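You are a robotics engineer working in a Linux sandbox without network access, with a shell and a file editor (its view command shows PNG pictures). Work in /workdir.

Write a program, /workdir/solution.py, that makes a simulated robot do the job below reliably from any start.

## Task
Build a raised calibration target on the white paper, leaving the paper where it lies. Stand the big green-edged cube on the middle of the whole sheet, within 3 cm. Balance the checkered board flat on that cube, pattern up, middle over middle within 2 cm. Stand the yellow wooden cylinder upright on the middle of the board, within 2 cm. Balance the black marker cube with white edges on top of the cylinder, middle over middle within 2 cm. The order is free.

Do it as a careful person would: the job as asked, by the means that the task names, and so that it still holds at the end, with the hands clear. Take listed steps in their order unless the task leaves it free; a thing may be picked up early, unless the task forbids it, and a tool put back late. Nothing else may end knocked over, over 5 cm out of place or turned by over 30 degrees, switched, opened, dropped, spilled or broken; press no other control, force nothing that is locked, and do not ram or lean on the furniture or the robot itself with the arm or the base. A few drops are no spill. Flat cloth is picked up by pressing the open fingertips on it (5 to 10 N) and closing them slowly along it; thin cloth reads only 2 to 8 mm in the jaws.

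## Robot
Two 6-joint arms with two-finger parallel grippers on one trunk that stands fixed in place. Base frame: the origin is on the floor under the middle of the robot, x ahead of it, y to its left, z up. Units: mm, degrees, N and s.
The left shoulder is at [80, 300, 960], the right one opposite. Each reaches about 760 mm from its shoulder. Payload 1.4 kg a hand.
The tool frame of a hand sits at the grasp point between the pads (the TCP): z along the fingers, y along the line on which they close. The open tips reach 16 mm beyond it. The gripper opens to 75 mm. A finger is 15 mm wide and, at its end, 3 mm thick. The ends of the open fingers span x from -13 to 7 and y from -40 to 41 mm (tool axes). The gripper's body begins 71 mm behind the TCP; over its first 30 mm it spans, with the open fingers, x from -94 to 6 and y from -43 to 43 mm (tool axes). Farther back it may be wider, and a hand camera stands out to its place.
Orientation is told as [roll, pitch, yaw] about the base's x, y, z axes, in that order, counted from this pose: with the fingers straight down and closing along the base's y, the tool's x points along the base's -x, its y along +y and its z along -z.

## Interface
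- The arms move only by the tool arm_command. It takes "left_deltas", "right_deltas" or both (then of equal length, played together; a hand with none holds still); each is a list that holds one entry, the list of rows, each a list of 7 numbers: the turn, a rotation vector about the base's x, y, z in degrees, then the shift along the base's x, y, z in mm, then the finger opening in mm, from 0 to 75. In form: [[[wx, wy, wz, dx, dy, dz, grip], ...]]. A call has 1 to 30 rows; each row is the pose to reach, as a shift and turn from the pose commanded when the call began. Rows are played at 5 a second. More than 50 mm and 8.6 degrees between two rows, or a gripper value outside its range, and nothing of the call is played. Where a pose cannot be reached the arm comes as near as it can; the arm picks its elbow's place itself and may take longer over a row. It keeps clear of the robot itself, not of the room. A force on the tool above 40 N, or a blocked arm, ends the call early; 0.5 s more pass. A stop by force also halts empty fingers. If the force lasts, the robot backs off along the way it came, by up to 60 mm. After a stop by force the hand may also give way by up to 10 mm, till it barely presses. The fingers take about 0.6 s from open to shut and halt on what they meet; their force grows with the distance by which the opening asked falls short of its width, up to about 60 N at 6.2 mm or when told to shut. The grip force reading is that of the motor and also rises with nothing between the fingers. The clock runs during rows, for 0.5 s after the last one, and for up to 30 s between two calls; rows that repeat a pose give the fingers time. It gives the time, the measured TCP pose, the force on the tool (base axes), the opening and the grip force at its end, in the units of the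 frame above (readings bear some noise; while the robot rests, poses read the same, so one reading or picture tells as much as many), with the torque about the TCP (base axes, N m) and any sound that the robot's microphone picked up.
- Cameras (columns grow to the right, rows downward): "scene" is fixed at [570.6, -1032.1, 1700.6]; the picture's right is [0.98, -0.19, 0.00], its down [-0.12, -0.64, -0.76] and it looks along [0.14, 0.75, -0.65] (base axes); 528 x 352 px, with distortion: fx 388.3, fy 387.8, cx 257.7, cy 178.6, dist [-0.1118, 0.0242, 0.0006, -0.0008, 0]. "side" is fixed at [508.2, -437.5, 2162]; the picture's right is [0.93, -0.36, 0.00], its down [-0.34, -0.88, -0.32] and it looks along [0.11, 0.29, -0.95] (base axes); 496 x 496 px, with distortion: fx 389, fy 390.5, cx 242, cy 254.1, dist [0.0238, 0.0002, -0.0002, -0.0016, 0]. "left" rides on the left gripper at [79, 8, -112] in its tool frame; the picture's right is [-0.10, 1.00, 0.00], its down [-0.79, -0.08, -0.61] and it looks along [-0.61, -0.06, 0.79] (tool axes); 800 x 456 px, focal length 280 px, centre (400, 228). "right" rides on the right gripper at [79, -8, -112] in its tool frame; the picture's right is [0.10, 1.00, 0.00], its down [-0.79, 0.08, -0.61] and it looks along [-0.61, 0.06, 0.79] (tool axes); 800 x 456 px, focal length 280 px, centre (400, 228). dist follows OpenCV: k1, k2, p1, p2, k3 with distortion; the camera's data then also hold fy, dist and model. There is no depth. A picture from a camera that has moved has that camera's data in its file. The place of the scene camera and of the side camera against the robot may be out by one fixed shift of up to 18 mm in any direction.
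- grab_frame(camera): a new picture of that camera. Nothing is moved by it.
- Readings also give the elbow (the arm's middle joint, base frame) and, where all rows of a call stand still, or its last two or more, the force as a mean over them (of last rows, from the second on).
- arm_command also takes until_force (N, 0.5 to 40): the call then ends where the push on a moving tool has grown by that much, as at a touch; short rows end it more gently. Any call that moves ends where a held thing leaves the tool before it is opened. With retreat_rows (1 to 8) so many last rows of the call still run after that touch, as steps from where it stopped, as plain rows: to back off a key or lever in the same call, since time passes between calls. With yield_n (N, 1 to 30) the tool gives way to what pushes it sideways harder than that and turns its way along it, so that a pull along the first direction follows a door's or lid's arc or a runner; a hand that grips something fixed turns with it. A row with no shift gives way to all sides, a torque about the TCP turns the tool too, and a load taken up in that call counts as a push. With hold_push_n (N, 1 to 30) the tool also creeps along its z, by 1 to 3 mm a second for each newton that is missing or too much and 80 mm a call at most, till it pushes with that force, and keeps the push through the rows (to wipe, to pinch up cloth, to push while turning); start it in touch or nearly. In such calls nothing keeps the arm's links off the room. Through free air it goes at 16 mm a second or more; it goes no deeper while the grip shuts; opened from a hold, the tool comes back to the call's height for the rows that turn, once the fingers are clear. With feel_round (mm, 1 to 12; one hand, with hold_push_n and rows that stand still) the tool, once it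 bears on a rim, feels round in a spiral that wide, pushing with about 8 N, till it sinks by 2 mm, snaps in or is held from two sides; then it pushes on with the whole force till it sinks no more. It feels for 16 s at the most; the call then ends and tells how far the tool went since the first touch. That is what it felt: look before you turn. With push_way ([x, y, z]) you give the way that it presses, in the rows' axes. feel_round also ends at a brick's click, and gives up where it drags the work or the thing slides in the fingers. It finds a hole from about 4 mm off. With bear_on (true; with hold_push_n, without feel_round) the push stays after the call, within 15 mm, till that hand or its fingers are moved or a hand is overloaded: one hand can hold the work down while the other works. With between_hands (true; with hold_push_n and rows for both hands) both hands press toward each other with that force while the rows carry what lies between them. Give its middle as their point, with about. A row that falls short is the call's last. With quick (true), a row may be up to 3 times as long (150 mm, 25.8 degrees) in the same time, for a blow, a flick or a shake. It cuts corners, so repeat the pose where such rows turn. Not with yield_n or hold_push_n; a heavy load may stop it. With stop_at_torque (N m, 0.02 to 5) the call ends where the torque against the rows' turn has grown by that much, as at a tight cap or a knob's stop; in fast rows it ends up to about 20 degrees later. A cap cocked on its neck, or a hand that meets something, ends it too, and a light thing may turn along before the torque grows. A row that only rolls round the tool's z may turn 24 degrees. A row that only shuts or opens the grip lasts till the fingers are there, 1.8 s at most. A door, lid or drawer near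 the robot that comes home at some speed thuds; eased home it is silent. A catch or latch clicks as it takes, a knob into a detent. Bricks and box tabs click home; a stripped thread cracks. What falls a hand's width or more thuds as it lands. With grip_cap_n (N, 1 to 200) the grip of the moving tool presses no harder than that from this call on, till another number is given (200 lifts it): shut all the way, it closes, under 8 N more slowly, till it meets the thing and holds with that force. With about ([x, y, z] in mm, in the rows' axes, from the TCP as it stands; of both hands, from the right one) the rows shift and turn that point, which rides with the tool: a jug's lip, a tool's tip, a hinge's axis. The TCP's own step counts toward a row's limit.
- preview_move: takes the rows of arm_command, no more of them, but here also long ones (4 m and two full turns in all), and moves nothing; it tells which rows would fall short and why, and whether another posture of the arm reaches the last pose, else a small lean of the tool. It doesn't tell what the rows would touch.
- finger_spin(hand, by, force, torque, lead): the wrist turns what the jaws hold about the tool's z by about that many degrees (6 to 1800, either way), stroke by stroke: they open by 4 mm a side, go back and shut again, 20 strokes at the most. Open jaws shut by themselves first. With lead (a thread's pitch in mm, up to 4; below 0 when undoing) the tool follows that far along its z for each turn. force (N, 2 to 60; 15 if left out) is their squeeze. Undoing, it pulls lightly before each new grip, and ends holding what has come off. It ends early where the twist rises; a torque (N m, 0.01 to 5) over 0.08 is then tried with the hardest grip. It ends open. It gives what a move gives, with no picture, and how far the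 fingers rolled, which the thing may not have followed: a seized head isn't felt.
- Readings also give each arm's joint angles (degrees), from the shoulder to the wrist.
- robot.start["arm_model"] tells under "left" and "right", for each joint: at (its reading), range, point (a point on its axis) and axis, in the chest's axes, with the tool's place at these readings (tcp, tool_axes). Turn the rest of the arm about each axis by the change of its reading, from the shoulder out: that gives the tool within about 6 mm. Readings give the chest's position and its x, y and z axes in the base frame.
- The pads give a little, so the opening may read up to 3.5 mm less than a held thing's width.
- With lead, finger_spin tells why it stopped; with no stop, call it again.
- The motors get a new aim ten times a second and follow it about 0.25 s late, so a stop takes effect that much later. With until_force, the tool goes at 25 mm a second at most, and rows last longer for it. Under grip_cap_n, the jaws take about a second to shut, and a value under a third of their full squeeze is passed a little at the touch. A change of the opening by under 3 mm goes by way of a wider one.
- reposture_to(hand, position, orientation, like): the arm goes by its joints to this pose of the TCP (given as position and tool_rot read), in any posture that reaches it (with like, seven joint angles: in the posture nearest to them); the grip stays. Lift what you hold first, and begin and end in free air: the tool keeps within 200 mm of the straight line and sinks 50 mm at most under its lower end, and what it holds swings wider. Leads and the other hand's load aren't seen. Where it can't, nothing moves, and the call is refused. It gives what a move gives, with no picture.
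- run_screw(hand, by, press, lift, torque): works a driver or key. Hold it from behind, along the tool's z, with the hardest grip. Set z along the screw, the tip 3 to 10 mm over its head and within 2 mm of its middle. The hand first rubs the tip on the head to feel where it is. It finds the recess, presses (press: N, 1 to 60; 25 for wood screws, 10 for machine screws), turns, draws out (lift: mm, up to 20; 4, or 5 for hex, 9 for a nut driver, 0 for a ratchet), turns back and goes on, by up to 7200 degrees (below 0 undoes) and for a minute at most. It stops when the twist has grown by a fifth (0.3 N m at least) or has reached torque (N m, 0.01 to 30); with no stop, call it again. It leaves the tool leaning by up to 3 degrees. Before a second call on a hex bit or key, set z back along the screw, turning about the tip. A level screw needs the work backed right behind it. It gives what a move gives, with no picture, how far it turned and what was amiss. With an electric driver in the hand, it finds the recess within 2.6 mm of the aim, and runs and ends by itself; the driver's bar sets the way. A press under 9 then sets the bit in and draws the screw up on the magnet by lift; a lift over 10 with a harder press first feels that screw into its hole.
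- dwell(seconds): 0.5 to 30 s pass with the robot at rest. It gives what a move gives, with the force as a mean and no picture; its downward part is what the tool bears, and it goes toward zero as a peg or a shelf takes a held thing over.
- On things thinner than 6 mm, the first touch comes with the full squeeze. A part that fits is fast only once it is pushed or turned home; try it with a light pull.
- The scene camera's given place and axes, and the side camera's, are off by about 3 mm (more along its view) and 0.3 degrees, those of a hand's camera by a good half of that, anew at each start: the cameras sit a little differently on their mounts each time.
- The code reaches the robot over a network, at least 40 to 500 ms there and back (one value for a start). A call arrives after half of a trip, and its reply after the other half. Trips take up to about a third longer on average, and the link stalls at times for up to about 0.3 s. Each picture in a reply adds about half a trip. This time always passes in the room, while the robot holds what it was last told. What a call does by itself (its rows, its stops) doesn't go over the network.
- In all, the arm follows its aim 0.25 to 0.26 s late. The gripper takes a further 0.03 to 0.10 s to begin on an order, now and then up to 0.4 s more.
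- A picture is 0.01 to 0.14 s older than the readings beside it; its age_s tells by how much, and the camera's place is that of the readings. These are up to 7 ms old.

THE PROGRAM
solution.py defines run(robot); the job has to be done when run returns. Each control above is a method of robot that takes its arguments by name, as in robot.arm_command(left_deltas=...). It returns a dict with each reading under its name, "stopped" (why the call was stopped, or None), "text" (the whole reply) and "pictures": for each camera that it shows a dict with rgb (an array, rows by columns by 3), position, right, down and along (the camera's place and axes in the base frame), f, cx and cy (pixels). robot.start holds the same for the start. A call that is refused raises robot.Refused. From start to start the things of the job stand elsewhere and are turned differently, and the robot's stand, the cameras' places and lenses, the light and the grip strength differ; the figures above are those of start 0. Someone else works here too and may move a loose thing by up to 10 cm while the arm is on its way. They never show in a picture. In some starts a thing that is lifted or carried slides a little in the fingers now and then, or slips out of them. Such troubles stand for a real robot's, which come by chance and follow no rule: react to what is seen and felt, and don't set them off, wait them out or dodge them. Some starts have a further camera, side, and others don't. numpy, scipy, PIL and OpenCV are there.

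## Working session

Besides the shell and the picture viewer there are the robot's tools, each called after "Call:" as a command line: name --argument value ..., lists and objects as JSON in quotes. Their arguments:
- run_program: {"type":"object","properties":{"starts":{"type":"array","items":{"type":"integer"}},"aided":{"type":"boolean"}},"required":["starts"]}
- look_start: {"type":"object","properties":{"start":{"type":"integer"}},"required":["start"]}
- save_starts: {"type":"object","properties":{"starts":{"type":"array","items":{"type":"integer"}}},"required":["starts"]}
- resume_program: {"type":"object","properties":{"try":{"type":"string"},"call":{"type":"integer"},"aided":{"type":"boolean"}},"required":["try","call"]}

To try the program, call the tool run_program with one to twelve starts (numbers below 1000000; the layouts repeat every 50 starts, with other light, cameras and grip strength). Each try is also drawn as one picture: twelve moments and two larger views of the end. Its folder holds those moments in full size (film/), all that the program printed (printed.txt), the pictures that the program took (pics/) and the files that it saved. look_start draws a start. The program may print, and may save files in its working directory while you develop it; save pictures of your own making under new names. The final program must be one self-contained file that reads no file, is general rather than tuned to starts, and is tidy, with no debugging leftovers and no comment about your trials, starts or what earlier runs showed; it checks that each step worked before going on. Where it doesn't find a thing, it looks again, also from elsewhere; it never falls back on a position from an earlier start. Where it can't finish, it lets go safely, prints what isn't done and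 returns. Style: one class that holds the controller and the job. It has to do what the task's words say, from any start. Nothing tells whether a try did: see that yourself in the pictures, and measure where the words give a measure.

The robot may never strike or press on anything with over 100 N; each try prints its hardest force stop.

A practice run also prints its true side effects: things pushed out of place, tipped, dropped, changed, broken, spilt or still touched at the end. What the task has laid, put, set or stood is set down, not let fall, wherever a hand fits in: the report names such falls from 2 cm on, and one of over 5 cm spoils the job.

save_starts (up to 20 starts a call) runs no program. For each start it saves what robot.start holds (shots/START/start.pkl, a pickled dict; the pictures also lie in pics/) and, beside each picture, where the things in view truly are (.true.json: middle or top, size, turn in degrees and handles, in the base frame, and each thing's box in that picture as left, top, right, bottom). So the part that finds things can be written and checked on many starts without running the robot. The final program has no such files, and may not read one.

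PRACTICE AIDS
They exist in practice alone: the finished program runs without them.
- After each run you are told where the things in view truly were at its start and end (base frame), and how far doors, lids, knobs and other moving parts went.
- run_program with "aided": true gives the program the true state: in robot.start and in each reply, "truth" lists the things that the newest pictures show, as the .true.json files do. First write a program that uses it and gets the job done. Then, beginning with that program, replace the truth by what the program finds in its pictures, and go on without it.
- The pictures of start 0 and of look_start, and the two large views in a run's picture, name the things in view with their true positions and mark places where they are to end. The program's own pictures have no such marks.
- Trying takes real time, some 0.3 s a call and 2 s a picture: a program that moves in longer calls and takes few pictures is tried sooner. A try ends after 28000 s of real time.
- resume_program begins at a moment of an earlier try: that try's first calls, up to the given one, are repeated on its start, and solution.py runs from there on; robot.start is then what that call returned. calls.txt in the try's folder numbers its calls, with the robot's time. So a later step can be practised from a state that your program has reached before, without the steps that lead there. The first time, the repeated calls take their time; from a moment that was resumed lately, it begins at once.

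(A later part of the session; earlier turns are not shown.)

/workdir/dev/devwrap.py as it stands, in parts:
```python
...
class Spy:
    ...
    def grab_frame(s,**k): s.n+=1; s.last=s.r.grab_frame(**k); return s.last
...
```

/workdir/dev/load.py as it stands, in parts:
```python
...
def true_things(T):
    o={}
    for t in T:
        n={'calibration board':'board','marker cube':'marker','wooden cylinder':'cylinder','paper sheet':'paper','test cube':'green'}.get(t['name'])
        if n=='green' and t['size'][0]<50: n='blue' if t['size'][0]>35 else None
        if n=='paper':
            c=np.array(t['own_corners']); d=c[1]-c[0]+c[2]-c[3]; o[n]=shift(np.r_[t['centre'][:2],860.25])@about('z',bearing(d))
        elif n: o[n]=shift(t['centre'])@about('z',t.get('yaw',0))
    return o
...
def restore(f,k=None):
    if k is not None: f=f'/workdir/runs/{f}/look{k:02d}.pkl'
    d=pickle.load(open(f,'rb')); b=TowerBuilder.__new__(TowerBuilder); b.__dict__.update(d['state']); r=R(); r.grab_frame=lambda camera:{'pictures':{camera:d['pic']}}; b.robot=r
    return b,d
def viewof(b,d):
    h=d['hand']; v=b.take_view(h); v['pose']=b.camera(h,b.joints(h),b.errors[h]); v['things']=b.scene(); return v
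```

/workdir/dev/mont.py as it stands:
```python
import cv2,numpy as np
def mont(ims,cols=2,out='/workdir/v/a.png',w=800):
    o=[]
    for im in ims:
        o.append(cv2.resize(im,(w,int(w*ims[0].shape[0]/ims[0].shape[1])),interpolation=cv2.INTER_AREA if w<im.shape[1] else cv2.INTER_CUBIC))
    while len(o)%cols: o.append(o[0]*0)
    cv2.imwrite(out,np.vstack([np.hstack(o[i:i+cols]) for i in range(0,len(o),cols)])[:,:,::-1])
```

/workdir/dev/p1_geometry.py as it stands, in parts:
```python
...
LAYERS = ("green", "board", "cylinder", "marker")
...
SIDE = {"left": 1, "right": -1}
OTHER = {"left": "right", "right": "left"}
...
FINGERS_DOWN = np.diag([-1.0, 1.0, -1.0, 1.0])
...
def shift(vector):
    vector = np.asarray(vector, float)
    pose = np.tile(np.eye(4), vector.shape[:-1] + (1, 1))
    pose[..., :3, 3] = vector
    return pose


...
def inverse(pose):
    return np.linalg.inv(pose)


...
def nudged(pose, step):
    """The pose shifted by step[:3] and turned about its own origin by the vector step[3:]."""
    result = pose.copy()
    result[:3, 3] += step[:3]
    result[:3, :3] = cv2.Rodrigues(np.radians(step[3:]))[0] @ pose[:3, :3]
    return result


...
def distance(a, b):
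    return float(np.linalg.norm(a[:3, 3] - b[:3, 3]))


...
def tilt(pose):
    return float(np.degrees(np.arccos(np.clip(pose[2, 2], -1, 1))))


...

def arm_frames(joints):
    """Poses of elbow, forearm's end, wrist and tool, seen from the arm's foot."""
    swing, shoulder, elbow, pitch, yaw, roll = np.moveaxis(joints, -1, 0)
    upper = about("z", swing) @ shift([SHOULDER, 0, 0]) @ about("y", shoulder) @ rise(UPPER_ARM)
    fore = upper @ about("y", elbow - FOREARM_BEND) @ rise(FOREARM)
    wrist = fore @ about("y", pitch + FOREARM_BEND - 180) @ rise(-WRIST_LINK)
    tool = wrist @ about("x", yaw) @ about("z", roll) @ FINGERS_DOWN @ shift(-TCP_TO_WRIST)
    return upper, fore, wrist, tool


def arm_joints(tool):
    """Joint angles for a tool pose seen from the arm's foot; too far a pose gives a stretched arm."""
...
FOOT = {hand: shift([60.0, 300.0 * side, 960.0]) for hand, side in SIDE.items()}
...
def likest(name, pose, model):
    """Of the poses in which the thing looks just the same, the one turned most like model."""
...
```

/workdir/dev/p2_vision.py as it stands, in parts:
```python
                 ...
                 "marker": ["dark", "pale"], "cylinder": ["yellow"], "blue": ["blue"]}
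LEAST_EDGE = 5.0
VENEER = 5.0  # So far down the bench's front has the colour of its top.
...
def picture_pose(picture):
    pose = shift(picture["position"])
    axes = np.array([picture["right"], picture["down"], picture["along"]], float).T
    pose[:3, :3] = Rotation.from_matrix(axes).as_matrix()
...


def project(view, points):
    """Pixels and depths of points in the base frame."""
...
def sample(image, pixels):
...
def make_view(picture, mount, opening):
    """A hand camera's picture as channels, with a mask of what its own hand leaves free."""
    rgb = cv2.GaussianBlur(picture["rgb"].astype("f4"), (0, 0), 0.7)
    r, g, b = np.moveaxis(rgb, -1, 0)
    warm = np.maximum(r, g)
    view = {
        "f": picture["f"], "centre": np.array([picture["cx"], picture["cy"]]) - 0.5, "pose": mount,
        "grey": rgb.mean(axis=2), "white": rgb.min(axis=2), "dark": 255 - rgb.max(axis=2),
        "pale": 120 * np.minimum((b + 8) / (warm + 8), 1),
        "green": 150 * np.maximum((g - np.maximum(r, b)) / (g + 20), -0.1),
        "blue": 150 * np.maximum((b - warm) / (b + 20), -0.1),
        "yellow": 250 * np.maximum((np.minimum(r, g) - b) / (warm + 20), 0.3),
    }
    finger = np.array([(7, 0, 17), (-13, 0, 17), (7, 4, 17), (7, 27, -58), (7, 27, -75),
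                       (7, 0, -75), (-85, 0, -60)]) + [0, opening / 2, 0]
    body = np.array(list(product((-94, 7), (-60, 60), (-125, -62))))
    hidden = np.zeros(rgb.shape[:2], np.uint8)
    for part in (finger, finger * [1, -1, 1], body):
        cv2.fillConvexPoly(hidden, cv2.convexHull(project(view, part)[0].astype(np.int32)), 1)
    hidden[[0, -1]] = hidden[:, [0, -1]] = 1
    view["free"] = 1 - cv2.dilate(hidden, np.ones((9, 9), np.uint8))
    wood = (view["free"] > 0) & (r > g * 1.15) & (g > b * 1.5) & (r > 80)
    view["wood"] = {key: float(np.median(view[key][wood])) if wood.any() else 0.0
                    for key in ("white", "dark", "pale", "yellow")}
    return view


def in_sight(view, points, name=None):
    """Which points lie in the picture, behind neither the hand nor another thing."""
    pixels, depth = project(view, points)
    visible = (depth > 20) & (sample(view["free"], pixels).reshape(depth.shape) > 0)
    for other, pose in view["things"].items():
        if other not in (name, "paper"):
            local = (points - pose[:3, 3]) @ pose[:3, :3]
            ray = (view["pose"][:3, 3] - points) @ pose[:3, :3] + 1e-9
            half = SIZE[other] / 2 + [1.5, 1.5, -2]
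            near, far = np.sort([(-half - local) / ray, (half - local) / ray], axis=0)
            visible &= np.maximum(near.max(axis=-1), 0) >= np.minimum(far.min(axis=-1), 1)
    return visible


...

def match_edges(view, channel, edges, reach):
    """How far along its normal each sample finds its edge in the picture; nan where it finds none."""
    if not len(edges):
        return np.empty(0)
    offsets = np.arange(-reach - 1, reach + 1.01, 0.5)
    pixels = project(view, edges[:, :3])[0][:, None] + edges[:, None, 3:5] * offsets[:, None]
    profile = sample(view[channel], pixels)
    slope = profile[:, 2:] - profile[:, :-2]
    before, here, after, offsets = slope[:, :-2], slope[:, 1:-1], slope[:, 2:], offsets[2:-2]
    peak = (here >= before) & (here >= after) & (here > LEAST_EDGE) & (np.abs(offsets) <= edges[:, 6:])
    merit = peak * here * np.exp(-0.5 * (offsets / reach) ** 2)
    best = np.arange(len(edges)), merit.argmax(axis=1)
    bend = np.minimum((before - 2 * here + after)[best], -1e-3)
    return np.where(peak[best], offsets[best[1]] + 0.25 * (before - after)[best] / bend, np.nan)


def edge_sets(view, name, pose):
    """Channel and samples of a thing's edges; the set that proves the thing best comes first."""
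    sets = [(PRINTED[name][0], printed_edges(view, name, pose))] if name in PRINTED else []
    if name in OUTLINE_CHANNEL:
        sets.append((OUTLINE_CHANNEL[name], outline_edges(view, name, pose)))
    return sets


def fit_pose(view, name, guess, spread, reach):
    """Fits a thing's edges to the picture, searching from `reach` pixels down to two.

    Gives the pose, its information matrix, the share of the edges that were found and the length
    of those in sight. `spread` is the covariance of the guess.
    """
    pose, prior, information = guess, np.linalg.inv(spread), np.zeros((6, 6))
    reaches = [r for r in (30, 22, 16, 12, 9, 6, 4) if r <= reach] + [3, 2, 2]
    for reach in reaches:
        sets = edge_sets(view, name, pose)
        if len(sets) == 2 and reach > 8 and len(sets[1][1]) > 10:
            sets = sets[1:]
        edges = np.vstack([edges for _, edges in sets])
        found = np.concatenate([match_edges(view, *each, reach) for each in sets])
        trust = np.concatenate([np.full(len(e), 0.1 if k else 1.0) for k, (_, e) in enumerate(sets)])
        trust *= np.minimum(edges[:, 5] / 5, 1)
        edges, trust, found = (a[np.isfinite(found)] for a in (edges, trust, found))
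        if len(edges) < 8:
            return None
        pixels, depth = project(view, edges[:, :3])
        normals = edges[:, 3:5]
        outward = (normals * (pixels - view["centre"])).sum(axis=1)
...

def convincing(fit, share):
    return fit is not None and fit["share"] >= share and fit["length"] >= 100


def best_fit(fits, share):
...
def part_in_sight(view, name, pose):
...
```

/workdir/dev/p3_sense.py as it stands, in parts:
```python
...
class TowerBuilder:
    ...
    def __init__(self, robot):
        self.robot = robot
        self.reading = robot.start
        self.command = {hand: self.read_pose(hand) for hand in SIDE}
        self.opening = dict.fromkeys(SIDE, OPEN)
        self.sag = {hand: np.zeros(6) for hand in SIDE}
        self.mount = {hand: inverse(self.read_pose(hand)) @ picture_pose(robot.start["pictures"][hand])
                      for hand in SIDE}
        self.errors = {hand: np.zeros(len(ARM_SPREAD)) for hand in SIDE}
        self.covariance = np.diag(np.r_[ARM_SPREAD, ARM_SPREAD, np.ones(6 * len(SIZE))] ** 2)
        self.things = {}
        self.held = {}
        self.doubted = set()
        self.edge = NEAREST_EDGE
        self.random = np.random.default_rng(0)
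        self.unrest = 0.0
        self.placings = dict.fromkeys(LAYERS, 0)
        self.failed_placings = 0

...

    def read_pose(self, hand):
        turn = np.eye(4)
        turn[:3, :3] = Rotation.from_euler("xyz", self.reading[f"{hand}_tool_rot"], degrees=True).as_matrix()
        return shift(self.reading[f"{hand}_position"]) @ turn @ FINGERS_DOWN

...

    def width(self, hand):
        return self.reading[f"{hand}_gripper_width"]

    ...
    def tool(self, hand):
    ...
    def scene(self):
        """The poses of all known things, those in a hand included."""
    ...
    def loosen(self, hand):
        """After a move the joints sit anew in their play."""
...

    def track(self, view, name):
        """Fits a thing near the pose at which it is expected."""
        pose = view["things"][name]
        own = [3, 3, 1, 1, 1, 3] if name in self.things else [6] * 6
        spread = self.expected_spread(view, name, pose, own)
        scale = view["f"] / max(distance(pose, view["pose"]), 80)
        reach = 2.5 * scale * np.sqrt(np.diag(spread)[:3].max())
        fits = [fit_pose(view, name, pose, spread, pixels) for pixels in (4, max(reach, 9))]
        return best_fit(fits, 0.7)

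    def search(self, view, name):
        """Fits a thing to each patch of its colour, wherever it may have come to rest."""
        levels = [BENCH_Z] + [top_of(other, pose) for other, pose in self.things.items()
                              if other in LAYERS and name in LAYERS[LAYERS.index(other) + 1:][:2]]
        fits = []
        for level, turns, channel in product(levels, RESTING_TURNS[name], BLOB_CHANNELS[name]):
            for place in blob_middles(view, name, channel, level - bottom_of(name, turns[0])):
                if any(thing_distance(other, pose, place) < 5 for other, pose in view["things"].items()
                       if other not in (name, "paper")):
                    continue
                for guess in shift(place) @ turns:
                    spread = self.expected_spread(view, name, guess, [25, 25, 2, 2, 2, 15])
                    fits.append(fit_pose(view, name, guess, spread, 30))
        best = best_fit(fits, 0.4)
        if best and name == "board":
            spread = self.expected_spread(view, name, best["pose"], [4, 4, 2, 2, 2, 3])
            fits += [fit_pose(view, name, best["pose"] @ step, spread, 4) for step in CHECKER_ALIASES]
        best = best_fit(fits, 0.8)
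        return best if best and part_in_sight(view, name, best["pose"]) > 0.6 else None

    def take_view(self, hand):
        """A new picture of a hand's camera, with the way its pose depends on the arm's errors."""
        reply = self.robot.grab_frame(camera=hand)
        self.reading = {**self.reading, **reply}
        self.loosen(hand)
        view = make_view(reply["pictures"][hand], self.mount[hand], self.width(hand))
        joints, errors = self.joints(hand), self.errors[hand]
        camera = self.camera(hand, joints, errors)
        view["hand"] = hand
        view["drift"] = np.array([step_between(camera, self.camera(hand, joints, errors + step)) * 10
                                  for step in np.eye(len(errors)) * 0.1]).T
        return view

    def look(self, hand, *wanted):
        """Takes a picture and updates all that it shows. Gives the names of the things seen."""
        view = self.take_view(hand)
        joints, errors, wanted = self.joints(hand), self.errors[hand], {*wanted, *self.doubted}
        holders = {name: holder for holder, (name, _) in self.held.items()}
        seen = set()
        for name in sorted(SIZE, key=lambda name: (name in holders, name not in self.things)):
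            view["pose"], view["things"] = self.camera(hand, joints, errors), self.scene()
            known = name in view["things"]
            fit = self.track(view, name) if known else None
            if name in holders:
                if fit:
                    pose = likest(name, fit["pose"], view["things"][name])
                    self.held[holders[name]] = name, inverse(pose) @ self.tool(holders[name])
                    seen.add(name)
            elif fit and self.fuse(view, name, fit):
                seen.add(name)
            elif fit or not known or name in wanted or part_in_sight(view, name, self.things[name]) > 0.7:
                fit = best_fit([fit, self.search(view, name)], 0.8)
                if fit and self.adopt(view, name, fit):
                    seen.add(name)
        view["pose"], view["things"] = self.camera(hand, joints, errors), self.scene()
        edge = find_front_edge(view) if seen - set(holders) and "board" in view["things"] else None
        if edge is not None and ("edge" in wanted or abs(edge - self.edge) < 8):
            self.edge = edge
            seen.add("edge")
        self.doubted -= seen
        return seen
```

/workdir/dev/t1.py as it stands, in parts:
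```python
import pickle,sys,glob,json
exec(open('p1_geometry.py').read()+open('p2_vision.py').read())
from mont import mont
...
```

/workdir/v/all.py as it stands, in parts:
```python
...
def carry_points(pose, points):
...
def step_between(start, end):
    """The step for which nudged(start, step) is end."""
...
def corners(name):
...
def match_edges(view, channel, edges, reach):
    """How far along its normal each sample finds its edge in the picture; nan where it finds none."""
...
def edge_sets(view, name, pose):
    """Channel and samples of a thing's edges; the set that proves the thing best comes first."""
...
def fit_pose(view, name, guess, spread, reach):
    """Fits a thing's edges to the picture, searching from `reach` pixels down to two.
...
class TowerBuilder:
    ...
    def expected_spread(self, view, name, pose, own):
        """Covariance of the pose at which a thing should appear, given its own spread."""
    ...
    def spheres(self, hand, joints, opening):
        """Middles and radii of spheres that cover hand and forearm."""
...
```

```bash
cd /workdir/dev; python - <<'E'
exec(open('load.py').read())
L=[('009_start5',28),('009_start5',10),('009_start1',41),('009_start1',56),('009_start1',59),('009_start2',45),('009_start2',46),('009_start2',65),('009_start2',68),('009_start1',62)]
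ims=[]
for r,k in L:
    im=cv2.imread(f'/workdir/runs/{r}/look{k:02d}.jpg')[:,:,::-1][:340,170:630].copy(); im=cv2.resize(im,None,fx=1.15,fy=1.15,interpolation=cv2.INTER_CUBIC); cv2.putText(im,f'{r[-1]}:{k}',(5,380),0,.8,(255,0,255),2); ims.append(im)
mont(ims[:9],cols=3,w=ims[0].shape[1])
E
```

```text
(no output)
```

View /workdir/v/a.png

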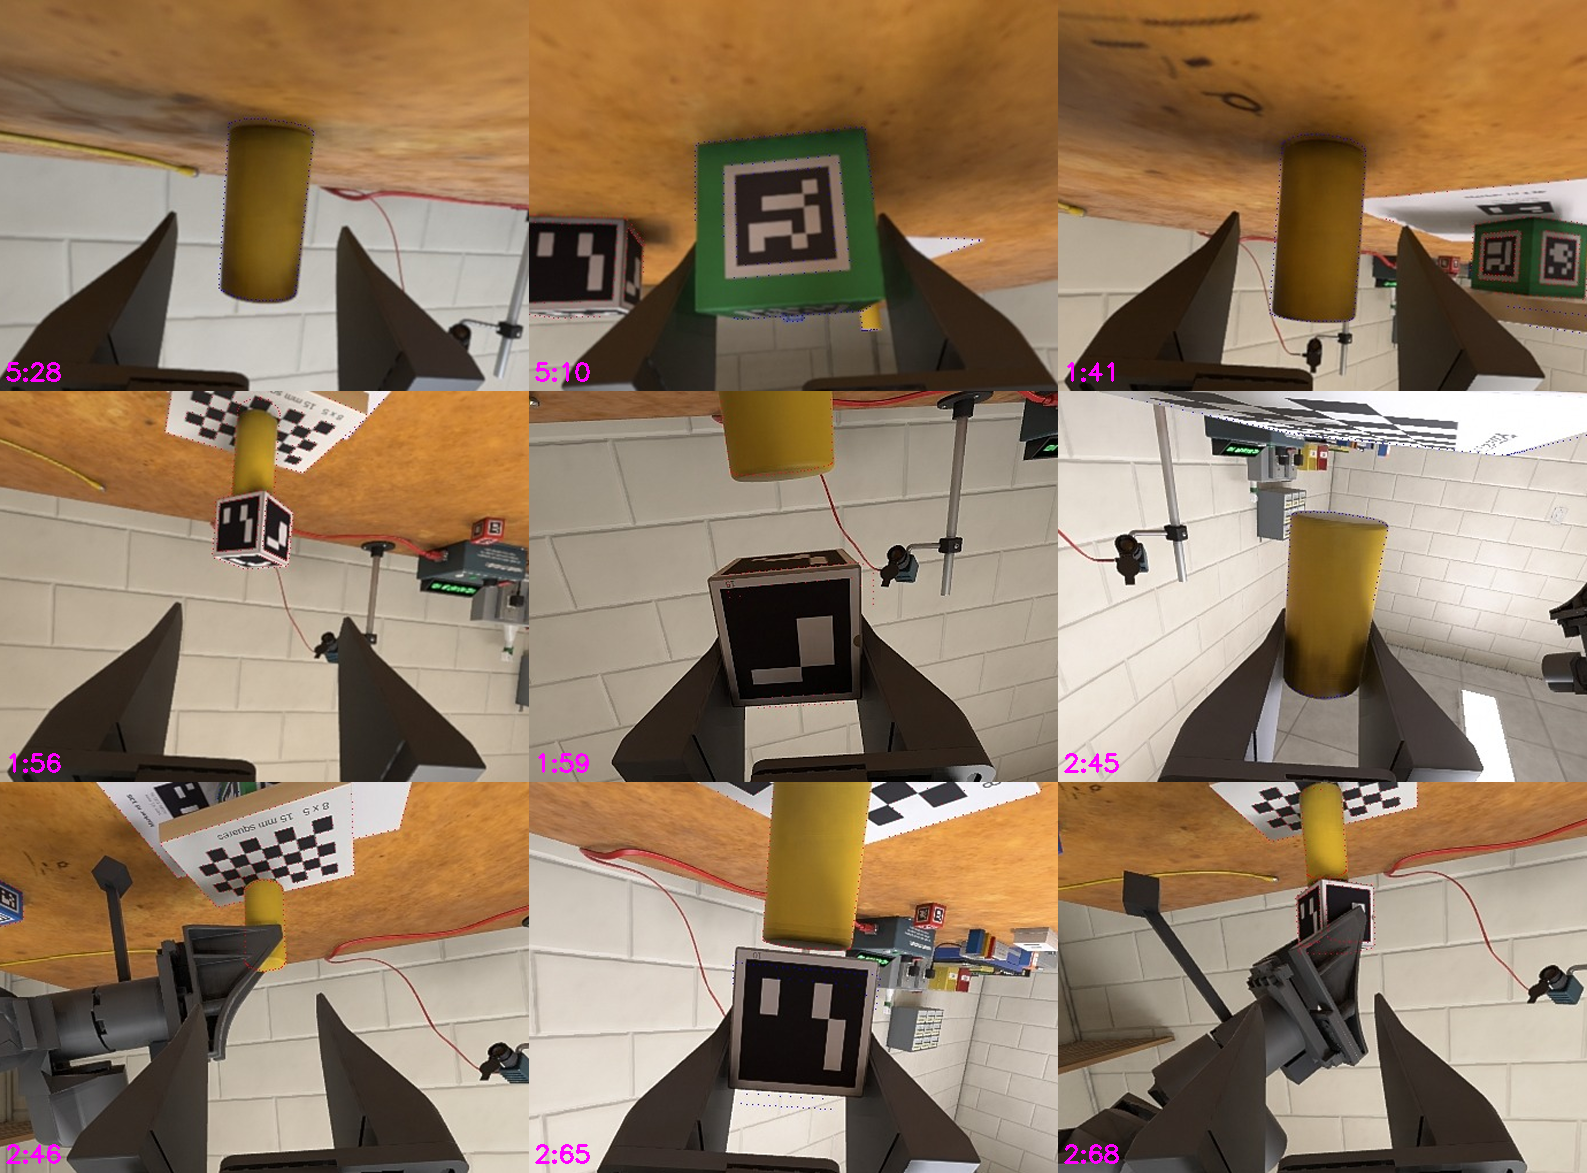

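```bash
cd /workdir/dev; python - <<'E'
exec(open('load.py').read())
for r,k,n in [('009_start5',10,'green'),('009_start5',28,'cylinder'),('009_start1',41,'cylinder'),('009_start2',45,'cylinder'),('009_start1',56,'cylinder'),('009_start1',59,'marker')]:
    b,d=restore(r,k); v=viewof(b,d); p=v['things'][n]
    f=fit_pose(v,n,p,b.expected_spread(v,n,p,[3,3,1,1,1,3]),4)
    print(r,k,n,'share %.2f merit %.2f len %d'%(f['share'],f['merit'],f['length']),step_between(p,f['pose']))
    for ch,e in edge_sets(v,n,f['pose']): print('  ',ch,match_edges(v,ch,e,4)[:110])
b,d=restore('009_start1',41); im=d['pic']['rgb']; print(im[200,400:490:2].T); print(im[105:135:2,445].T)
E
```

```text
009_start5 10 green share 0.00 merit 0.13 len 705 [-0.5  0.3  0.1  0.  -0.   0. ]
   grey [ 0.2  0.3  0.1  0.   0.1  0.2  0.3  0.2  0.2  0.1  0.1  0.1  0.2  0.3  0.1  0.1  0.   0.   0.1  0.3  0.   0.   0.1  0.3  0.1  0.1  0.  -0.  -0.  -0.2 -0.   0.3 -0.1
 -0.1 -0.   0.   0.3  0.3  0.1  0.   0.  -0.1  0.1 -0.  -0.  -0.  -0.  -0.   0.1 -0.   0.1  0.3  0.  -0.   0.2  0.3  0.  -0.   0.2  0.1  0.3  0.   0.  -0.  -0.1 -0.
 -0.   0.   0.1]
   green [ 1.5  1.5  1.4  1.5  1.2  1.4  1.1  1.4  1.5  1.5  1.7  1.9  1.7  3.2  3.1  3.2  3.3  0.4  0.   nan  nan  nan  nan  nan  nan  1.  -0.9  nan  0.   nan  nan  nan  nan
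  nan  nan  nan  1.   1.5  2.2  1.4  0.9  0.6  3.1  2.1  2.1  2.1  2.1  2.1  2.1  2.1  2.2  2.3  2.3  2.5  2.5  2.5  2.5  3.5  2.9  2.6  2.8  2.6  2.9  2.6  2.5  2.5
  2.8  2.6  2.8  2.6  2.9  2.6  2.8  2.5  2.7  2.6  2.7  2.6  2.2  2.5  2.2  2.5  2.2  2.5  2.2  2.6  3.1]
009_start5 28 cylinder share 0.63 merit 0.95 len 399 [9.7 3.7 3.8 0.1 1.5 0.4]
   yellow [-1.3  0.7  0.2  0.6  0.4  0.6  0.2 -0.  -0.4 -0.2 -0.4 -0.1 -0.3  0.2  0.1  0.5  0.1  0.6  0.4  0.2  0.4  0.1 -0.3 -0.5 -0.9 -0.4 -0.4 -0.2  1.5  1.   0.4 -0.2 -0.3
 -0.1 -0.1  0.1 -0.2 -0.1 -0.  -0.3 -0.2 -0.3 -0.   0.1 -0.1  0.1  nan  nan  nan  nan -1.1 -0.9 -1.3 -1.  -0.7 -0.5 -0.8 -0.   0.3  0.2  0.6  0.7  1.   0.6  1.1  1.8
  1.7  2.   1.6  2.5  2.2  4.2  nan  nan  nan  nan  nan -3.1  nan  nan  nan  nan  nan  nan  nan  nan  nan  nan  nan  nan  nan  nan  nan  nan  nan  nan  nan  nan  nan
 -4.1]
009_start1 41 cylinder share 0.68 merit 1.02 len 428 [ 2.7  4.7  0.4 -0.9  1.   2.1]
   yellow [ 0.3  0.2 -0.3  0.   0.4 -0.1  0.1  0.4  0.   0.3  0.4  0.1  0.3 -0.  -0.3 -0.3  0.1 -0.1 -0.1  1.5  1.8  1.9  0.5 -0.1 -0.1 -0.4 -0.2  0.1 -0.3  0.6  0.3  0.1  0.2
  0.3  0.2  0.5  0.3 -0.4 -0.3 -0.8 -0.6 -0.5 -0.5 -0.2 -0.2 -0.3 -0.6 -0.  -0.4  nan  nan  nan  nan  0.2 -0.2 -0.4  0.1  0.5  nan  0.3  0.5 -0.   0.1 -0.2  0.1  0.4
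  0.4  1.   1.6  1.6  1.6  1.7  2.2  3.4  4.   nan  nan  nan  nan  nan  nan  0.4  0.2  0.1 -0.1  nan  nan  nan  nan  nan  nan  3.6  nan  nan  nan  nan  nan -0.4 -1.
 -0.5  nan -0.7 -0.   0.1]
009_start2 45 cylinder share 0.61 merit 0.91 len 253 [ 0.5  4.2  3.2  0.8 -0.3  0.1]
   yellow [-0.1 -0.2  0.2  0.2 -0.1 -0.  -0.2  0.1  0.2  0.3 -0.1 -0.1  2.5  nan  nan  nan  nan  nan  nan  nan  nan  0.1  nan  0.1  0.1 -0.   0.1  0.   nan  nan  nan  0.4 -0.2
  0.1  0.2 -0.3  0.   0.1 -0.4 -0.3 -0.   0.   nan  nan -2.4 -1.6 -0.4  0.8  0.6  1.5  0.9  2.2  1.6  2.   2.2  2.1  2.4  2.4  2.2  1.5  2.   1.2  1.2  0.1  0.6 -0.2
 -1.4 -2.8 -2.3]
009_start1 56 cylinder share 0.70 merit 1.05 len 161 [ 9.4 -0.3  1.   0.2 -0.4 -0.2]
   yellow [ 0.5  nan -0.4 -0.1  0.2  0.4  0.6  0.7  0.9  1.1  1.3  1.   0.5  1.2  1.4  0.8  1.1  0.5  0.5  0.1  0.2 -0.1  0.1  0.3 -0.   1.4  1.1  0.  -2.4  nan  nan  nan  nan
  nan  nan  nan  nan  nan  nan -0.7 -0.3]
009_start1 59 marker share 1.00 merit 1.00 len 344 [-0.8  0.1 -0.2  0.1 -0.3  0.2]
   grey [-0.1  0.   0.1  0.2  0.3  0.4  0.4  0.4  0.4  0.3 -0.4  0.2 -0.1  0.3 -0.  -0.4  0.2 -0.1  0.4 -0.1  0.2  0.1  0.2  0.3  0.3  0.3  0.4  0.4  0.4  0.3 -0.3 -0.   0.1
  0.1  0.   0.   0.   0.1  3.7 -0.   0.1  0.   0.2  0.1]
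   pale [ 2.8  2.7  2.7  2.7  nan  nan  nan  nan  nan  nan  nan  nan  nan  nan  nan  nan  nan  nan  nan  nan  nan  nan  3.1  3.   2.9  nan  nan  nan  nan  nan  nan  nan  nan
  nan  nan  3.7  3.4  nan  nan  nan  2.6  nan  2.7  3.2  3.4  3.5  3.4  3.9  2.5  2.2  nan  nan  nan -4.   nan  nan  nan  nan]
[[112 115 118 119 123 124 125 124 128 125 127 127 125 122 122 117 118 181 200 199 200 199 195 195 195 205 213 217 213 203 198 198 205 204 140  60  57  55  67 184 195
  204 199 199 159]
 [ 74  76  80  81  84  85  86  84  87  85  86  86  86  83  83  79  78 132 144 142 142 143 139 139 137 146 155 159 157 147 139 139 146 145  98  39  37  34  41 144 149
  162 165 178 145]
 [ 14  15  17  17  18  18  18  16  19  18  21  22  22  21  22  24  30  84  92  90  89  90  86  85  81  89  96 100  97  86  79  78  83  84  56  19  19  15  15 102 103
  124 139 166 139]]
[[146 144 139 137 132 129 127 123 121 123 127 123 124 124 124]
 [ 93  91  88  86  82  81  81  78  77  79  82  79  80  80  80]
 [ 35  34  33  33  31  31  32  30  31  32  36  33  36  35  37]]
```

```bash
cd /workdir/dev; python - <<'E'
s=open('p2_vision.py').read()
old=s[s.index('def match_edges'):s.index('def edge_sets')]
new='''def match_edges(view, channel, edges, reach):
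    """How far along its normal each sample finds its edge in the picture; nan where it finds none.

    An edge lies where the colour changes fastest, and the channel has to rise across it.
    """
    if not len(edges):
        return np.empty(0)
    offsets = np.arange(-reach - 1, reach + 1.01, 0.5)
    normals, gaps = edges[:, None, 3:5], edges[:, 6:]
    pixels = project(view, edges[:, :3])[0][:, None] + normals * offsets[:, None]
    colour = sample(view["rgb"], pixels)
    slope = np.linalg.norm(colour[:, 2:] - colour[:, :-2], axis=-1)
    before, here, after, offsets = slope[:, :-2], slope[:, 1:-1], slope[:, 2:], offsets[2:-2]
    span = normals * np.minimum(gaps[..., None] / 4, 3)
    climb = sample(view[channel], pixels[:, 2:-2] + span) - sample(view[channel], pixels[:, 2:-2] - span)
    peak = ((here >= before) & (here >= after) & (here > LEAST_SLOPE) & (climb > LEAST_CLIMB)
            & (np.abs(offsets) <= gaps))
    merit = peak * climb * np.sqrt(here) * np.exp(-0.5 * (offsets / reach) ** 2)
    best = np.arange(len(edges)), merit.argmax(axis=1)
    bend = np.minimum((before - 2 * here + after)[best], -1e-3)
    found = np.where(peak[best], offsets[best[1]] + 0.25 * (before - after)[best] / bend, np.nan)
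    return np.array([found, climb[best]])


'''
new=new.replace("        return np.empty(0)\n","        return np.empty((2, 0))\n").replace('''    An edge lies where the colour changes fastest, and the channel has to rise across it.
''','''    An edge lies where the colour changes fastest, and the channel has to climb across it. That
    climb is the second row of the result.
''')
s=s.replace(old,new)
s=s.replace("LEAST_EDGE = 5.0","LEAST_SLOPE, LEAST_CLIMB = 4.0, 12.0")
s=s.replace('''        "grey": rgb.mean(axis=2),''','''        "rgb": rgb, "grey": 70 * np.log(rgb.mean(axis=2) + 12),''')
s=s.replace("found = np.concatenate([match_edges(view, *each, reach) for each in sets])","found = np.concatenate([match_edges(view, *each, reach)[0] for each in sets])")
old=s[s.index('    sets = edge_sets(view, name, pose)\n    shares'):s.index('def convincing')]
new='''    return {"pose": pose, "information": information, **judge_pose(view, name, pose)}


def judge_pose(view, name, pose):
    """The share of a thing's edges that the picture bears out, their length, and a merit to compare by."""
    slack = max(1.2, 0.6 * view["f"] / distance(pose, view["pose"]))
    shares, lengths, merit = [], [], 0.0
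    for k, (channel, edges) in enumerate(edge_sets(view, name, pose)):
        found, climb = match_edges(view, channel, edges, 3)
        good = edges[:, 5] * (np.abs(found) < slack + 0.8 * k) / (edges[:, 5].sum() + 1e-9)
        shares.append(good.sum())
        lengths.append(edges[:, 5].sum())
        merit += (0.3 if k else 1) * good @ (1 + np.tanh(climb / 150))
    return {"share": shares[0] * (name != "green" or shares[1] > 0.3), "merit": merit, "length": lengths[0]}


'''
s=s.replace(old,new)
s=s.replace('''    Gives the pose, its information matrix, the share of the edges that were found and the length
    of those in sight. `spread` is the covariance of the guess.
''','''    Gives the pose, its information matrix and its judgement. `spread` is the guess's covariance.
''')
open('p2_vision.py','w').write(s)

s=open('p3_sense.py').read()
old=s[s.index('    def take_view'):s.index('        holders = {name')]
new='''    def take_view(self, hand):
        """A new picture of a hand's camera, with the way its pose depends on the arm's errors."""
        picture = self.robot.grab_frame(camera=hand)["pictures"][hand]
        self.measured[hand] = picture_pose(picture) @ inverse(self.mount[hand])
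        self.loosen(hand)
        view = make_view(picture, self.mount[hand], self.width(hand))
        joints, errors = self.joints(hand), self.errors[hand]
        camera = self.camera(hand, joints, errors)
        view.update(hand=hand, pose=camera, drift=np.array(
            [step_between(camera, self.camera(hand, joints, errors + step)) * 10
             for step in np.eye(len(errors)) * 0.1]).T)
        mask_spheres(view, *self.spheres(OTHER[hand], self.joints(OTHER[hand]), self.width(OTHER[hand])))
        return view

    def look(self, hand, *wanted):
        """Takes a picture and updates all that it shows. Gives the names of the things seen."""
        view = self.take_view(hand)
        joints, errors, wanted = self.joints(hand), self.errors[hand], {*wanted, *self.doubted}
'''
s=s.replace(old,new)
s=s.replace('''        self.reading = robot.start
        self.command = {hand: self.read_pose(hand) for hand in SIDE}
''','''        self.note(robot.start)
        self.command = dict(self.measured)
''')
s=s.replace("inverse(self.read_pose(hand)) @ picture_pose","inverse(self.measured[hand]) @ picture_pose")
old=s[s.index('    def read_pose'):s.index('    def width')]
new='''    def note(self, reply):
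        self.reading = reply
        self.measured = {hand: read_pose(reply, hand) for hand in SIDE}

    def joints(self, hand):
        return arm_joints(inverse(FOOT[hand]) @ self.measured[hand])

'''
s=s.replace(old,new)
old=s[s.index('    def track(self'):s.index('    def search(self')]
new='''    def track(self, view, name):
        """Fits a thing near the pose at which it is expected."""
        pose = self.things[name]
        spread = self.expected_spread(view, name, pose, [3, 3, 1, 1, 1, 3])
        scale = view["f"] / max(distance(pose, view["pose"]), 80)
        reach = 2.5 * scale * np.sqrt(np.diag(spread)[:3].max())
        fits = [fit_pose(view, name, pose, spread, pixels) for pixels in (4, max(reach, 9))]
        return best_fit(fits, 0.7)

    def track_held(self, view, holder):
        """Fits a thing between the pads, where it can only slide or swivel. False if it is not seen."""
        (name, grip), tool = self.held[holder], self.tool(holder)
        pose = tool @ inverse(grip)
        axes = np.kron(np.eye(2), tool[:3, :3])
        firm = [4, 1.5, 4, 0.3, 0.3, 0.3] if holder == view["hand"] else [5, 4, 5, 1.5, 2, 1.5]
        spreads = [axes @ np.diag(np.square(firm) + [0, 0, 0, 0, swivel ** 2, 0]) @ axes.T for swivel in (0, 6)]
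        best = None
        for slide in (0, 6, 12, 18):
            steps = {(x, 0, z, 0, 0, 0) for x, z in product(range(-slide, slide + 1, 6), repeat=2)
                     if max(abs(x), abs(z)) == slide}
            fits = [fit_pose(view, name, nudged(pose, axes @ step), spread, 9)
                    for step, spread in product(steps, spreads)]
            for fit in fits[1::2]:
                if fit:
                    fit["merit"] -= 0.15
            best = best_fit([best, *fits], 0.7)
            if slide >= 6 and convincing(best, 0.85):
                break
        if best:
            self.held[holder] = name, inverse(likest(name, best["pose"], pose)) @ tool
        return best is not None

'''
s=s.replace(old,new)
old=s[s.index('            known = name in view'):s.index('            elif fit and self.fuse')]
new='''            known = name in self.things
            fit = self.track(view, name) if known else None
            if name in holders:
                if self.track_held(view, holders[name]):
                    seen.add(name)
'''
s=s.replace(old,new)
open('p3_sense.py','w').write(s)

s=open('p2_vision.py').read()
s=s.replace('''def in_sight(''','''def mask_spheres(view, middles, radii):
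    """Marks what these spheres may hide as not free."""
    for pixel, depth, radius in zip(*project(view, middles), radii):
        if depth > 20:
            cv2.circle(view["free"], tuple(pixel.astype(int).tolist()), int(view["f"] * (radius + 4) / depth), 0, -1)


def in_sight(''')
open('p2_vision.py','w').write(s)

s=open('p1_geometry.py').read()
s=s.replace('''def arm_frames(''','''def read_pose(reply, hand):
    turn = np.eye(4)
    turn[:3, :3] = Rotation.from_euler("xyz", reply[f"{hand}_tool_rot"], degrees=True).as_matrix()
    return shift(reply[f"{hand}_position"]) @ turn @ FINGERS_DOWN


def arm_frames(''')
open('p1_geometry.py','w').write(s)
s=open('load.py').read()
s=s.replace("b.robot=r\n","b.robot=r; b.note(b.reading) if 'measured' not in d['state'] else 0\n")
open('load.py','w').write(s)
E
cat > b1.py <<'E'
# replay of stored looks with the present vision code
exec(open('load.py').read())
from multiprocessing import Pool
cv2.setNumThreads(1)
def one(f):
    b,d=restore(f); before=b.scene(); held={n:h for h,(n,g) in b.held.items()}; g0=dict(b.held); tv=b.take_view; V={}
    def take(h): V['v']=tv(h); return V['v']
    b.take_view=take; t=time.time(); seen=b.look(d['hand'],*d['wanted']); t=time.time()-t; v=V['v']; sc=b.scene(); T=d['truth']
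    err={n:sc[n][:3,3]-T[n]['centre'] for n in seen if n in T}
    o=[]
    for n in sc:
        part=part_in_sight(v,n,sc[n]); dist=distance(sc[n],v['pose'])
        if n not in seen and (n in held or n in d['wanted'] or part>0.7 and dist<350 and n in LAYERS): o.append('MISS %s%s(%.1f,%d)'%(n,'*'*(n in held),part,dist))
    return f,d['hand'],err,held,o,t,{n:(tilt(likest(n,sc[n],np.eye(4))),T[n].get('tilt',0),distance(sc[n],v['pose'])) for n in err}
if __name__=='__main__':
    fs=sorted(f for r in sys.argv[1:] for f in glob.glob(f'/workdir/runs/{r}/look*.pkl'))
    with Pool(2) as p: res=p.map(one,fs)
    gauge={}; stats={}
    for f,h,err,held,o,t,tl in res:
        run=f.split('/')[-2]; k=int(f[-6:-4]) if f[-7]=='k' else int(f[-7:-4]); ref=[e for n,e in err.items() if n in ('board','green','paper','marker') and n not in held]
        if ref: gauge[run]=np.mean(ref,0)*[1,1,0]
        if k<8: continue
        for n,e in err.items():
            e=e-gauge[run]; stats.setdefault(n+'*'*(n in held),[]).append(np.r_[e,abs(tl[n][0]-tl[n][1])])
            if n!='blue' and (np.linalg.norm(e)>4.5 or abs(tl[n][0]-tl[n][1])>3): o.append('OFF %s%s %s t%d/%d d%d'%(n,'*'*(n in held),e,*tl[n]))
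        if o: print(run,k,h[0],' '.join(o))
    for n,e in sorted(stats.items()): e=np.array(e); print(n,len(e),'mean',e.mean(0),'sd',e.std(0))
    print('time',np.percentile([r[5] for r in res],[50,90,100]))
E
time python b1.py '009_*'
```

```text
009_start1 21 l OFF green* [-3.5 -2.6  1.5] t0/3 d137
009_start1 26 l OFF green* [ 0.2 -1.1  1.8] t0/4 d137
009_start1 27 l OFF green* [ 0.1 -0.3  1.7] t0/4 d137
009_start1 32 l MISS board*(0.7,189)
009_start1 34 l MISS board*(0.7,189)
009_start1 36 l MISS board*(0.7,190)
009_start1 38 l MISS board(0.9,248)
009_start1 40 r MISS cylinder(1.0,191)
009_start1 42 l MISS cylinder(0.4,387)
009_start1 45 r MISS board(0.9,319)
009_start1 50 r MISS marker(1.0,134) MISS green(1.0,337)
009_start1 51 r OFF marker* [ 0.4 -1.5  5.6] t9/1 d133 OFF cylinder [3.5 3.5 0.3] t0/0 d137
009_start1 52 r OFF marker* [ 0.5 -1.7  4.8] t8/0 d133 OFF cylinder [3.5 3.7 0.3] t0/0 d130
009_start1 53 r OFF marker* [ 0.3 -3.   4.2] t8/0 d132 OFF cylinder [3.6 3.6 0.3] t0/0 d130
009_start1 54 r OFF marker* [ 0.1 -1.4  4. ] t7/0 d133 OFF cylinder [3.6 3.8 0.3] t0/0 d131
009_start1 59 l OFF marker* [-4.3 -1.1  6.6] t9/0 d133
009_start1 60 l OFF marker* [4.8 2.8 7. ] t0/8 d141
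009_start1 61 l OFF marker* [4.4 1.5 6.2] t0/8 d141
009_start1 66 r OFF marker* [-3.5 -0.2  7.8] t9/0 d132
009_start1 67 r OFF marker* [ 2.6 -1.4  5.2] t7/0 d138
009_start1 68 r OFF marker* [ 2.2 -1.3  4.1] t6/0 d138
009_start2 28 r MISS board(0.4,154)
009_start2 32 l MISS board*(0.7,186)
009_start2 34 l MISS board*(0.7,184)
009_start2 36 l MISS board(0.9,245)
009_start2 40 r MISS board(1.0,298) OFF cylinder [-18.4   0.6  -0.2] t89/90 d355
009_start2 45 r MISS board(0.5,130) MISS cylinder*(0.8,139)
009_start2 46 l OFF cylinder* [ 5.1 -1.4 -2.5] t2/3 d310
009_start2 47 r MISS board(0.7,126) MISS cylinder*(0.8,132)
009_start2 48 l MISS cylinder*(0.7,483)
009_start2 49 r MISS cylinder*(0.8,124)
009_start2 50 l OFF cylinder* [ 1.8 -3.1  0.7] t3/9 d237
009_start2 51 r MISS board(0.8,118) MISS cylinder*(0.8,126)
009_start2 52 l OFF cylinder* [ 5.6 -4.  -1.3] t0/3 d242
009_start2 53 r MISS board(1.0,177)
009_start2 56 r MISS cylinder(1.0,136)
009_start2 61 r OFF cylinder [6.5 0.8 0.4] t0/0 d351
009_start2 63 r OFF cylinder [5.5 0.3 0.4] t0/0 d151
009_start2 65 r OFF marker* [-0.3 -0.6 -1.1] t0/4 d136
009_start2 67 r OFF marker* [ 0.8 -1.5  0.7] t0/4 d136
009_start2 69 l OFF cylinder [-5.7  8.8  0.4] t0/0 d278
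009_start2 70 r OFF marker* [-8.2 -2.8 -1.9] t0/0 d128
009_start2 72 r OFF marker* [-9.2 -4.9 -1.2] t0/0 d128
009_start5 20 l MISS board*(0.7,182)
009_start5 22 l MISS board*(0.7,185)
009_start5 24 l MISS board(0.9,243)
009_start5 28 r MISS cylinder(1.0,144)
009_start5 29 l MISS cylinder(0.4,486)
009_start5 32 r MISS cylinder(1.0,144)
009_start5 33 l MISS cylinder(0.4,486)
009_start5 36 r MISS cylinder(1.0,144)
009_start5 37 l MISS cylinder(0.6,486)
009_start5 40 r MISS cylinder(1.0,145)
009_start5 41 l MISS cylinder(0.6,486)
009_start5 44 r MISS cylinder(1.0,145)
009_start5 45 l MISS cylinder(0.4,486)
009_start5 48 r MISS cylinder(1.0,145)
009_start5 49 l MISS cylinder(0.5,486)
009_start5 52 r MISS cylinder(1.0,145)
009_start5 54 r OFF cylinder* [2.1 0.6 0.1] t0/4 d143
009_start5 55 r OFF cylinder* [1.6 1.2 0.1] t0/5 d143
009_start5 56 r OFF cylinder* [1.  1.2 0.7] t0/6 d142
009_start5 60 r OFF marker* [4.6 0.3 1.3] t0/3 d137 OFF cylinder [7.3 1.2 0.2] t0/0 d171
009_start5 61 l MISS marker*(0.6,466)
009_start5 62 l MISS marker*(0.7,417)
009_start5 63 l MISS marker*(0.6,378)
009_start5 65 r MISS marker*(0.6,133)
009_start5 80 r OFF marker* [-6.1 -7.6  2.2] t0/1 d126
009_start5 81 r OFF marker* [ 0.3 -1.5  6.2] t1/0 d134
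009_start5 82 r OFF marker* [ 0.7 -1.6  6.4] t0/1 d135
009_start5 83 r OFF marker* [ 0.  -2.   6.6] t0/1 d135
009_start7 13 l OFF cylinder [ 2.1 -4.2 -0.2] t0/0 d395
009_start7 21 l MISS board*(0.7,193)
009_start7 22 r MISS green(0.3,519)
009_start7 23 l MISS board*(0.7,198)
009_start7 25 l MISS board*(0.7,199)
009_start7 27 l MISS board*(0.7,197)
009_start7 29 l MISS board(1.0,260)
009_start7 31 r MISS board(1.0,300)
009_start7 32 r MISS board(0.7,264)
009_start7 33 r MISS board(1.0,318)
009_start7 34 r MISS board(0.8,324)
009_start7 47 l MISS board(1.0,395)
blue 70 mean [ 1.9 -2.1 -0.1  0.1] sd [2.9 1.  0.1 0.1]
board 96 mean [-0.  -0.3  0.3  0.1] sd [0.5 0.3 0.1 0. ]
board* 11 mean [-0.  -0.3  0.5  0.3] sd [0.8 0.8 1.  0.1]
cylinder 142 mean [ 1.6 -0.3 -0.   0. ] sd [2.2 1.5 0.2 0. ]
cylinder* 14 mean [2.2 0.1 0.  2.2] sd [1.5 1.7 0.9 1.9]
green 115 mean [-0.1 -0.1  0.3  0.1] sd [0.5 0.5 0.2 0. ]
green* 24 mean [-0.4 -0.1  0.3  1.1] sd [1.3 0.8 0.9 1.1]
marker 79 mean [ 0.1 -0.1  0.1  0.1] sd [0.4 0.4 0.1 0. ]
marker* 35 mean [ 0.2 -1.4  2.3  3.2] sd [3.1 1.9 2.9 3.3]
paper 174 mean [0.  0.2 0.5 0.1] sd [0.4 0.4 0.1 0. ]
time [0.5 1.2 2.9]
real	1m32.765s
user	2m52.741s
sys	0m1.329s
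```

```bash
cd /workdir/dev; cat >> load.py <<'E'
def crop(v,rgb,n,p,size=520,reach=4,label=''):
    u=project(v,carry_points(p,corners(n)))[0]; c=(u.min(0)+u.max(0))/2; h=np.ptp(u,axis=0).max()/2+14; z=size/2/h
    M=np.array([[z,0,size/2-z*c[0]],[0,z,size/2-z*c[1]]]); im=cv2.warpAffine(rgb,M,(size,size),flags=cv2.INTER_CUBIC)
    for ch,e in edge_sets(v,n,p):
        if len(e):
            f=match_edges(v,ch,e,reach)[0]; px=project(v,e[:,:3])[0]
            for q,o,nn in zip(px,f,e[:,3:5]):
                a=tuple((M@[*q,1]).round().astype(int).tolist()); cv2.circle(im,a,1,(0,0,255) if np.isfinite(o) else (255,0,0),-1)
                if np.isfinite(o): cv2.circle(im,tuple((M@[*(q+nn*o),1]).round().astype(int).tolist()),1,(0,255,0),-1)
    j=judge_pose(v,n,p); cv2.putText(im,'%s s%.2f m%.2f'%(label,j['share'],j['merit']),(4,size-8),0,.6,(255,0,255),2)
    return im
E
python - <<'E'
exec(open('load.py').read())
ims=[]
for r,k,n in [('009_start5',28,'cylinder'),('009_start1',40,'cylinder'),('009_start2',45,'cylinder'),('009_start2',56,'cylinder'),('009_start1',51,'marker'),('009_start2',70,'marker')]:
    b,d=restore(r,k); v=viewof(b,d); p=v['things'][n]
    if n in b.things: p=fit_pose(v,n,p,b.expected_spread(v,n,p,[3,3,1,1,1,3]),4)['pose']
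    else: b.track_held(v,list(b.held)[0]); p=b.scene()[n]
    ims.append(crop(v,d['pic']['rgb'],n,p,label=f'{r[-1]}:{k}'))
mont(ims,3,w=520)
E
```

```text
(no output)
```

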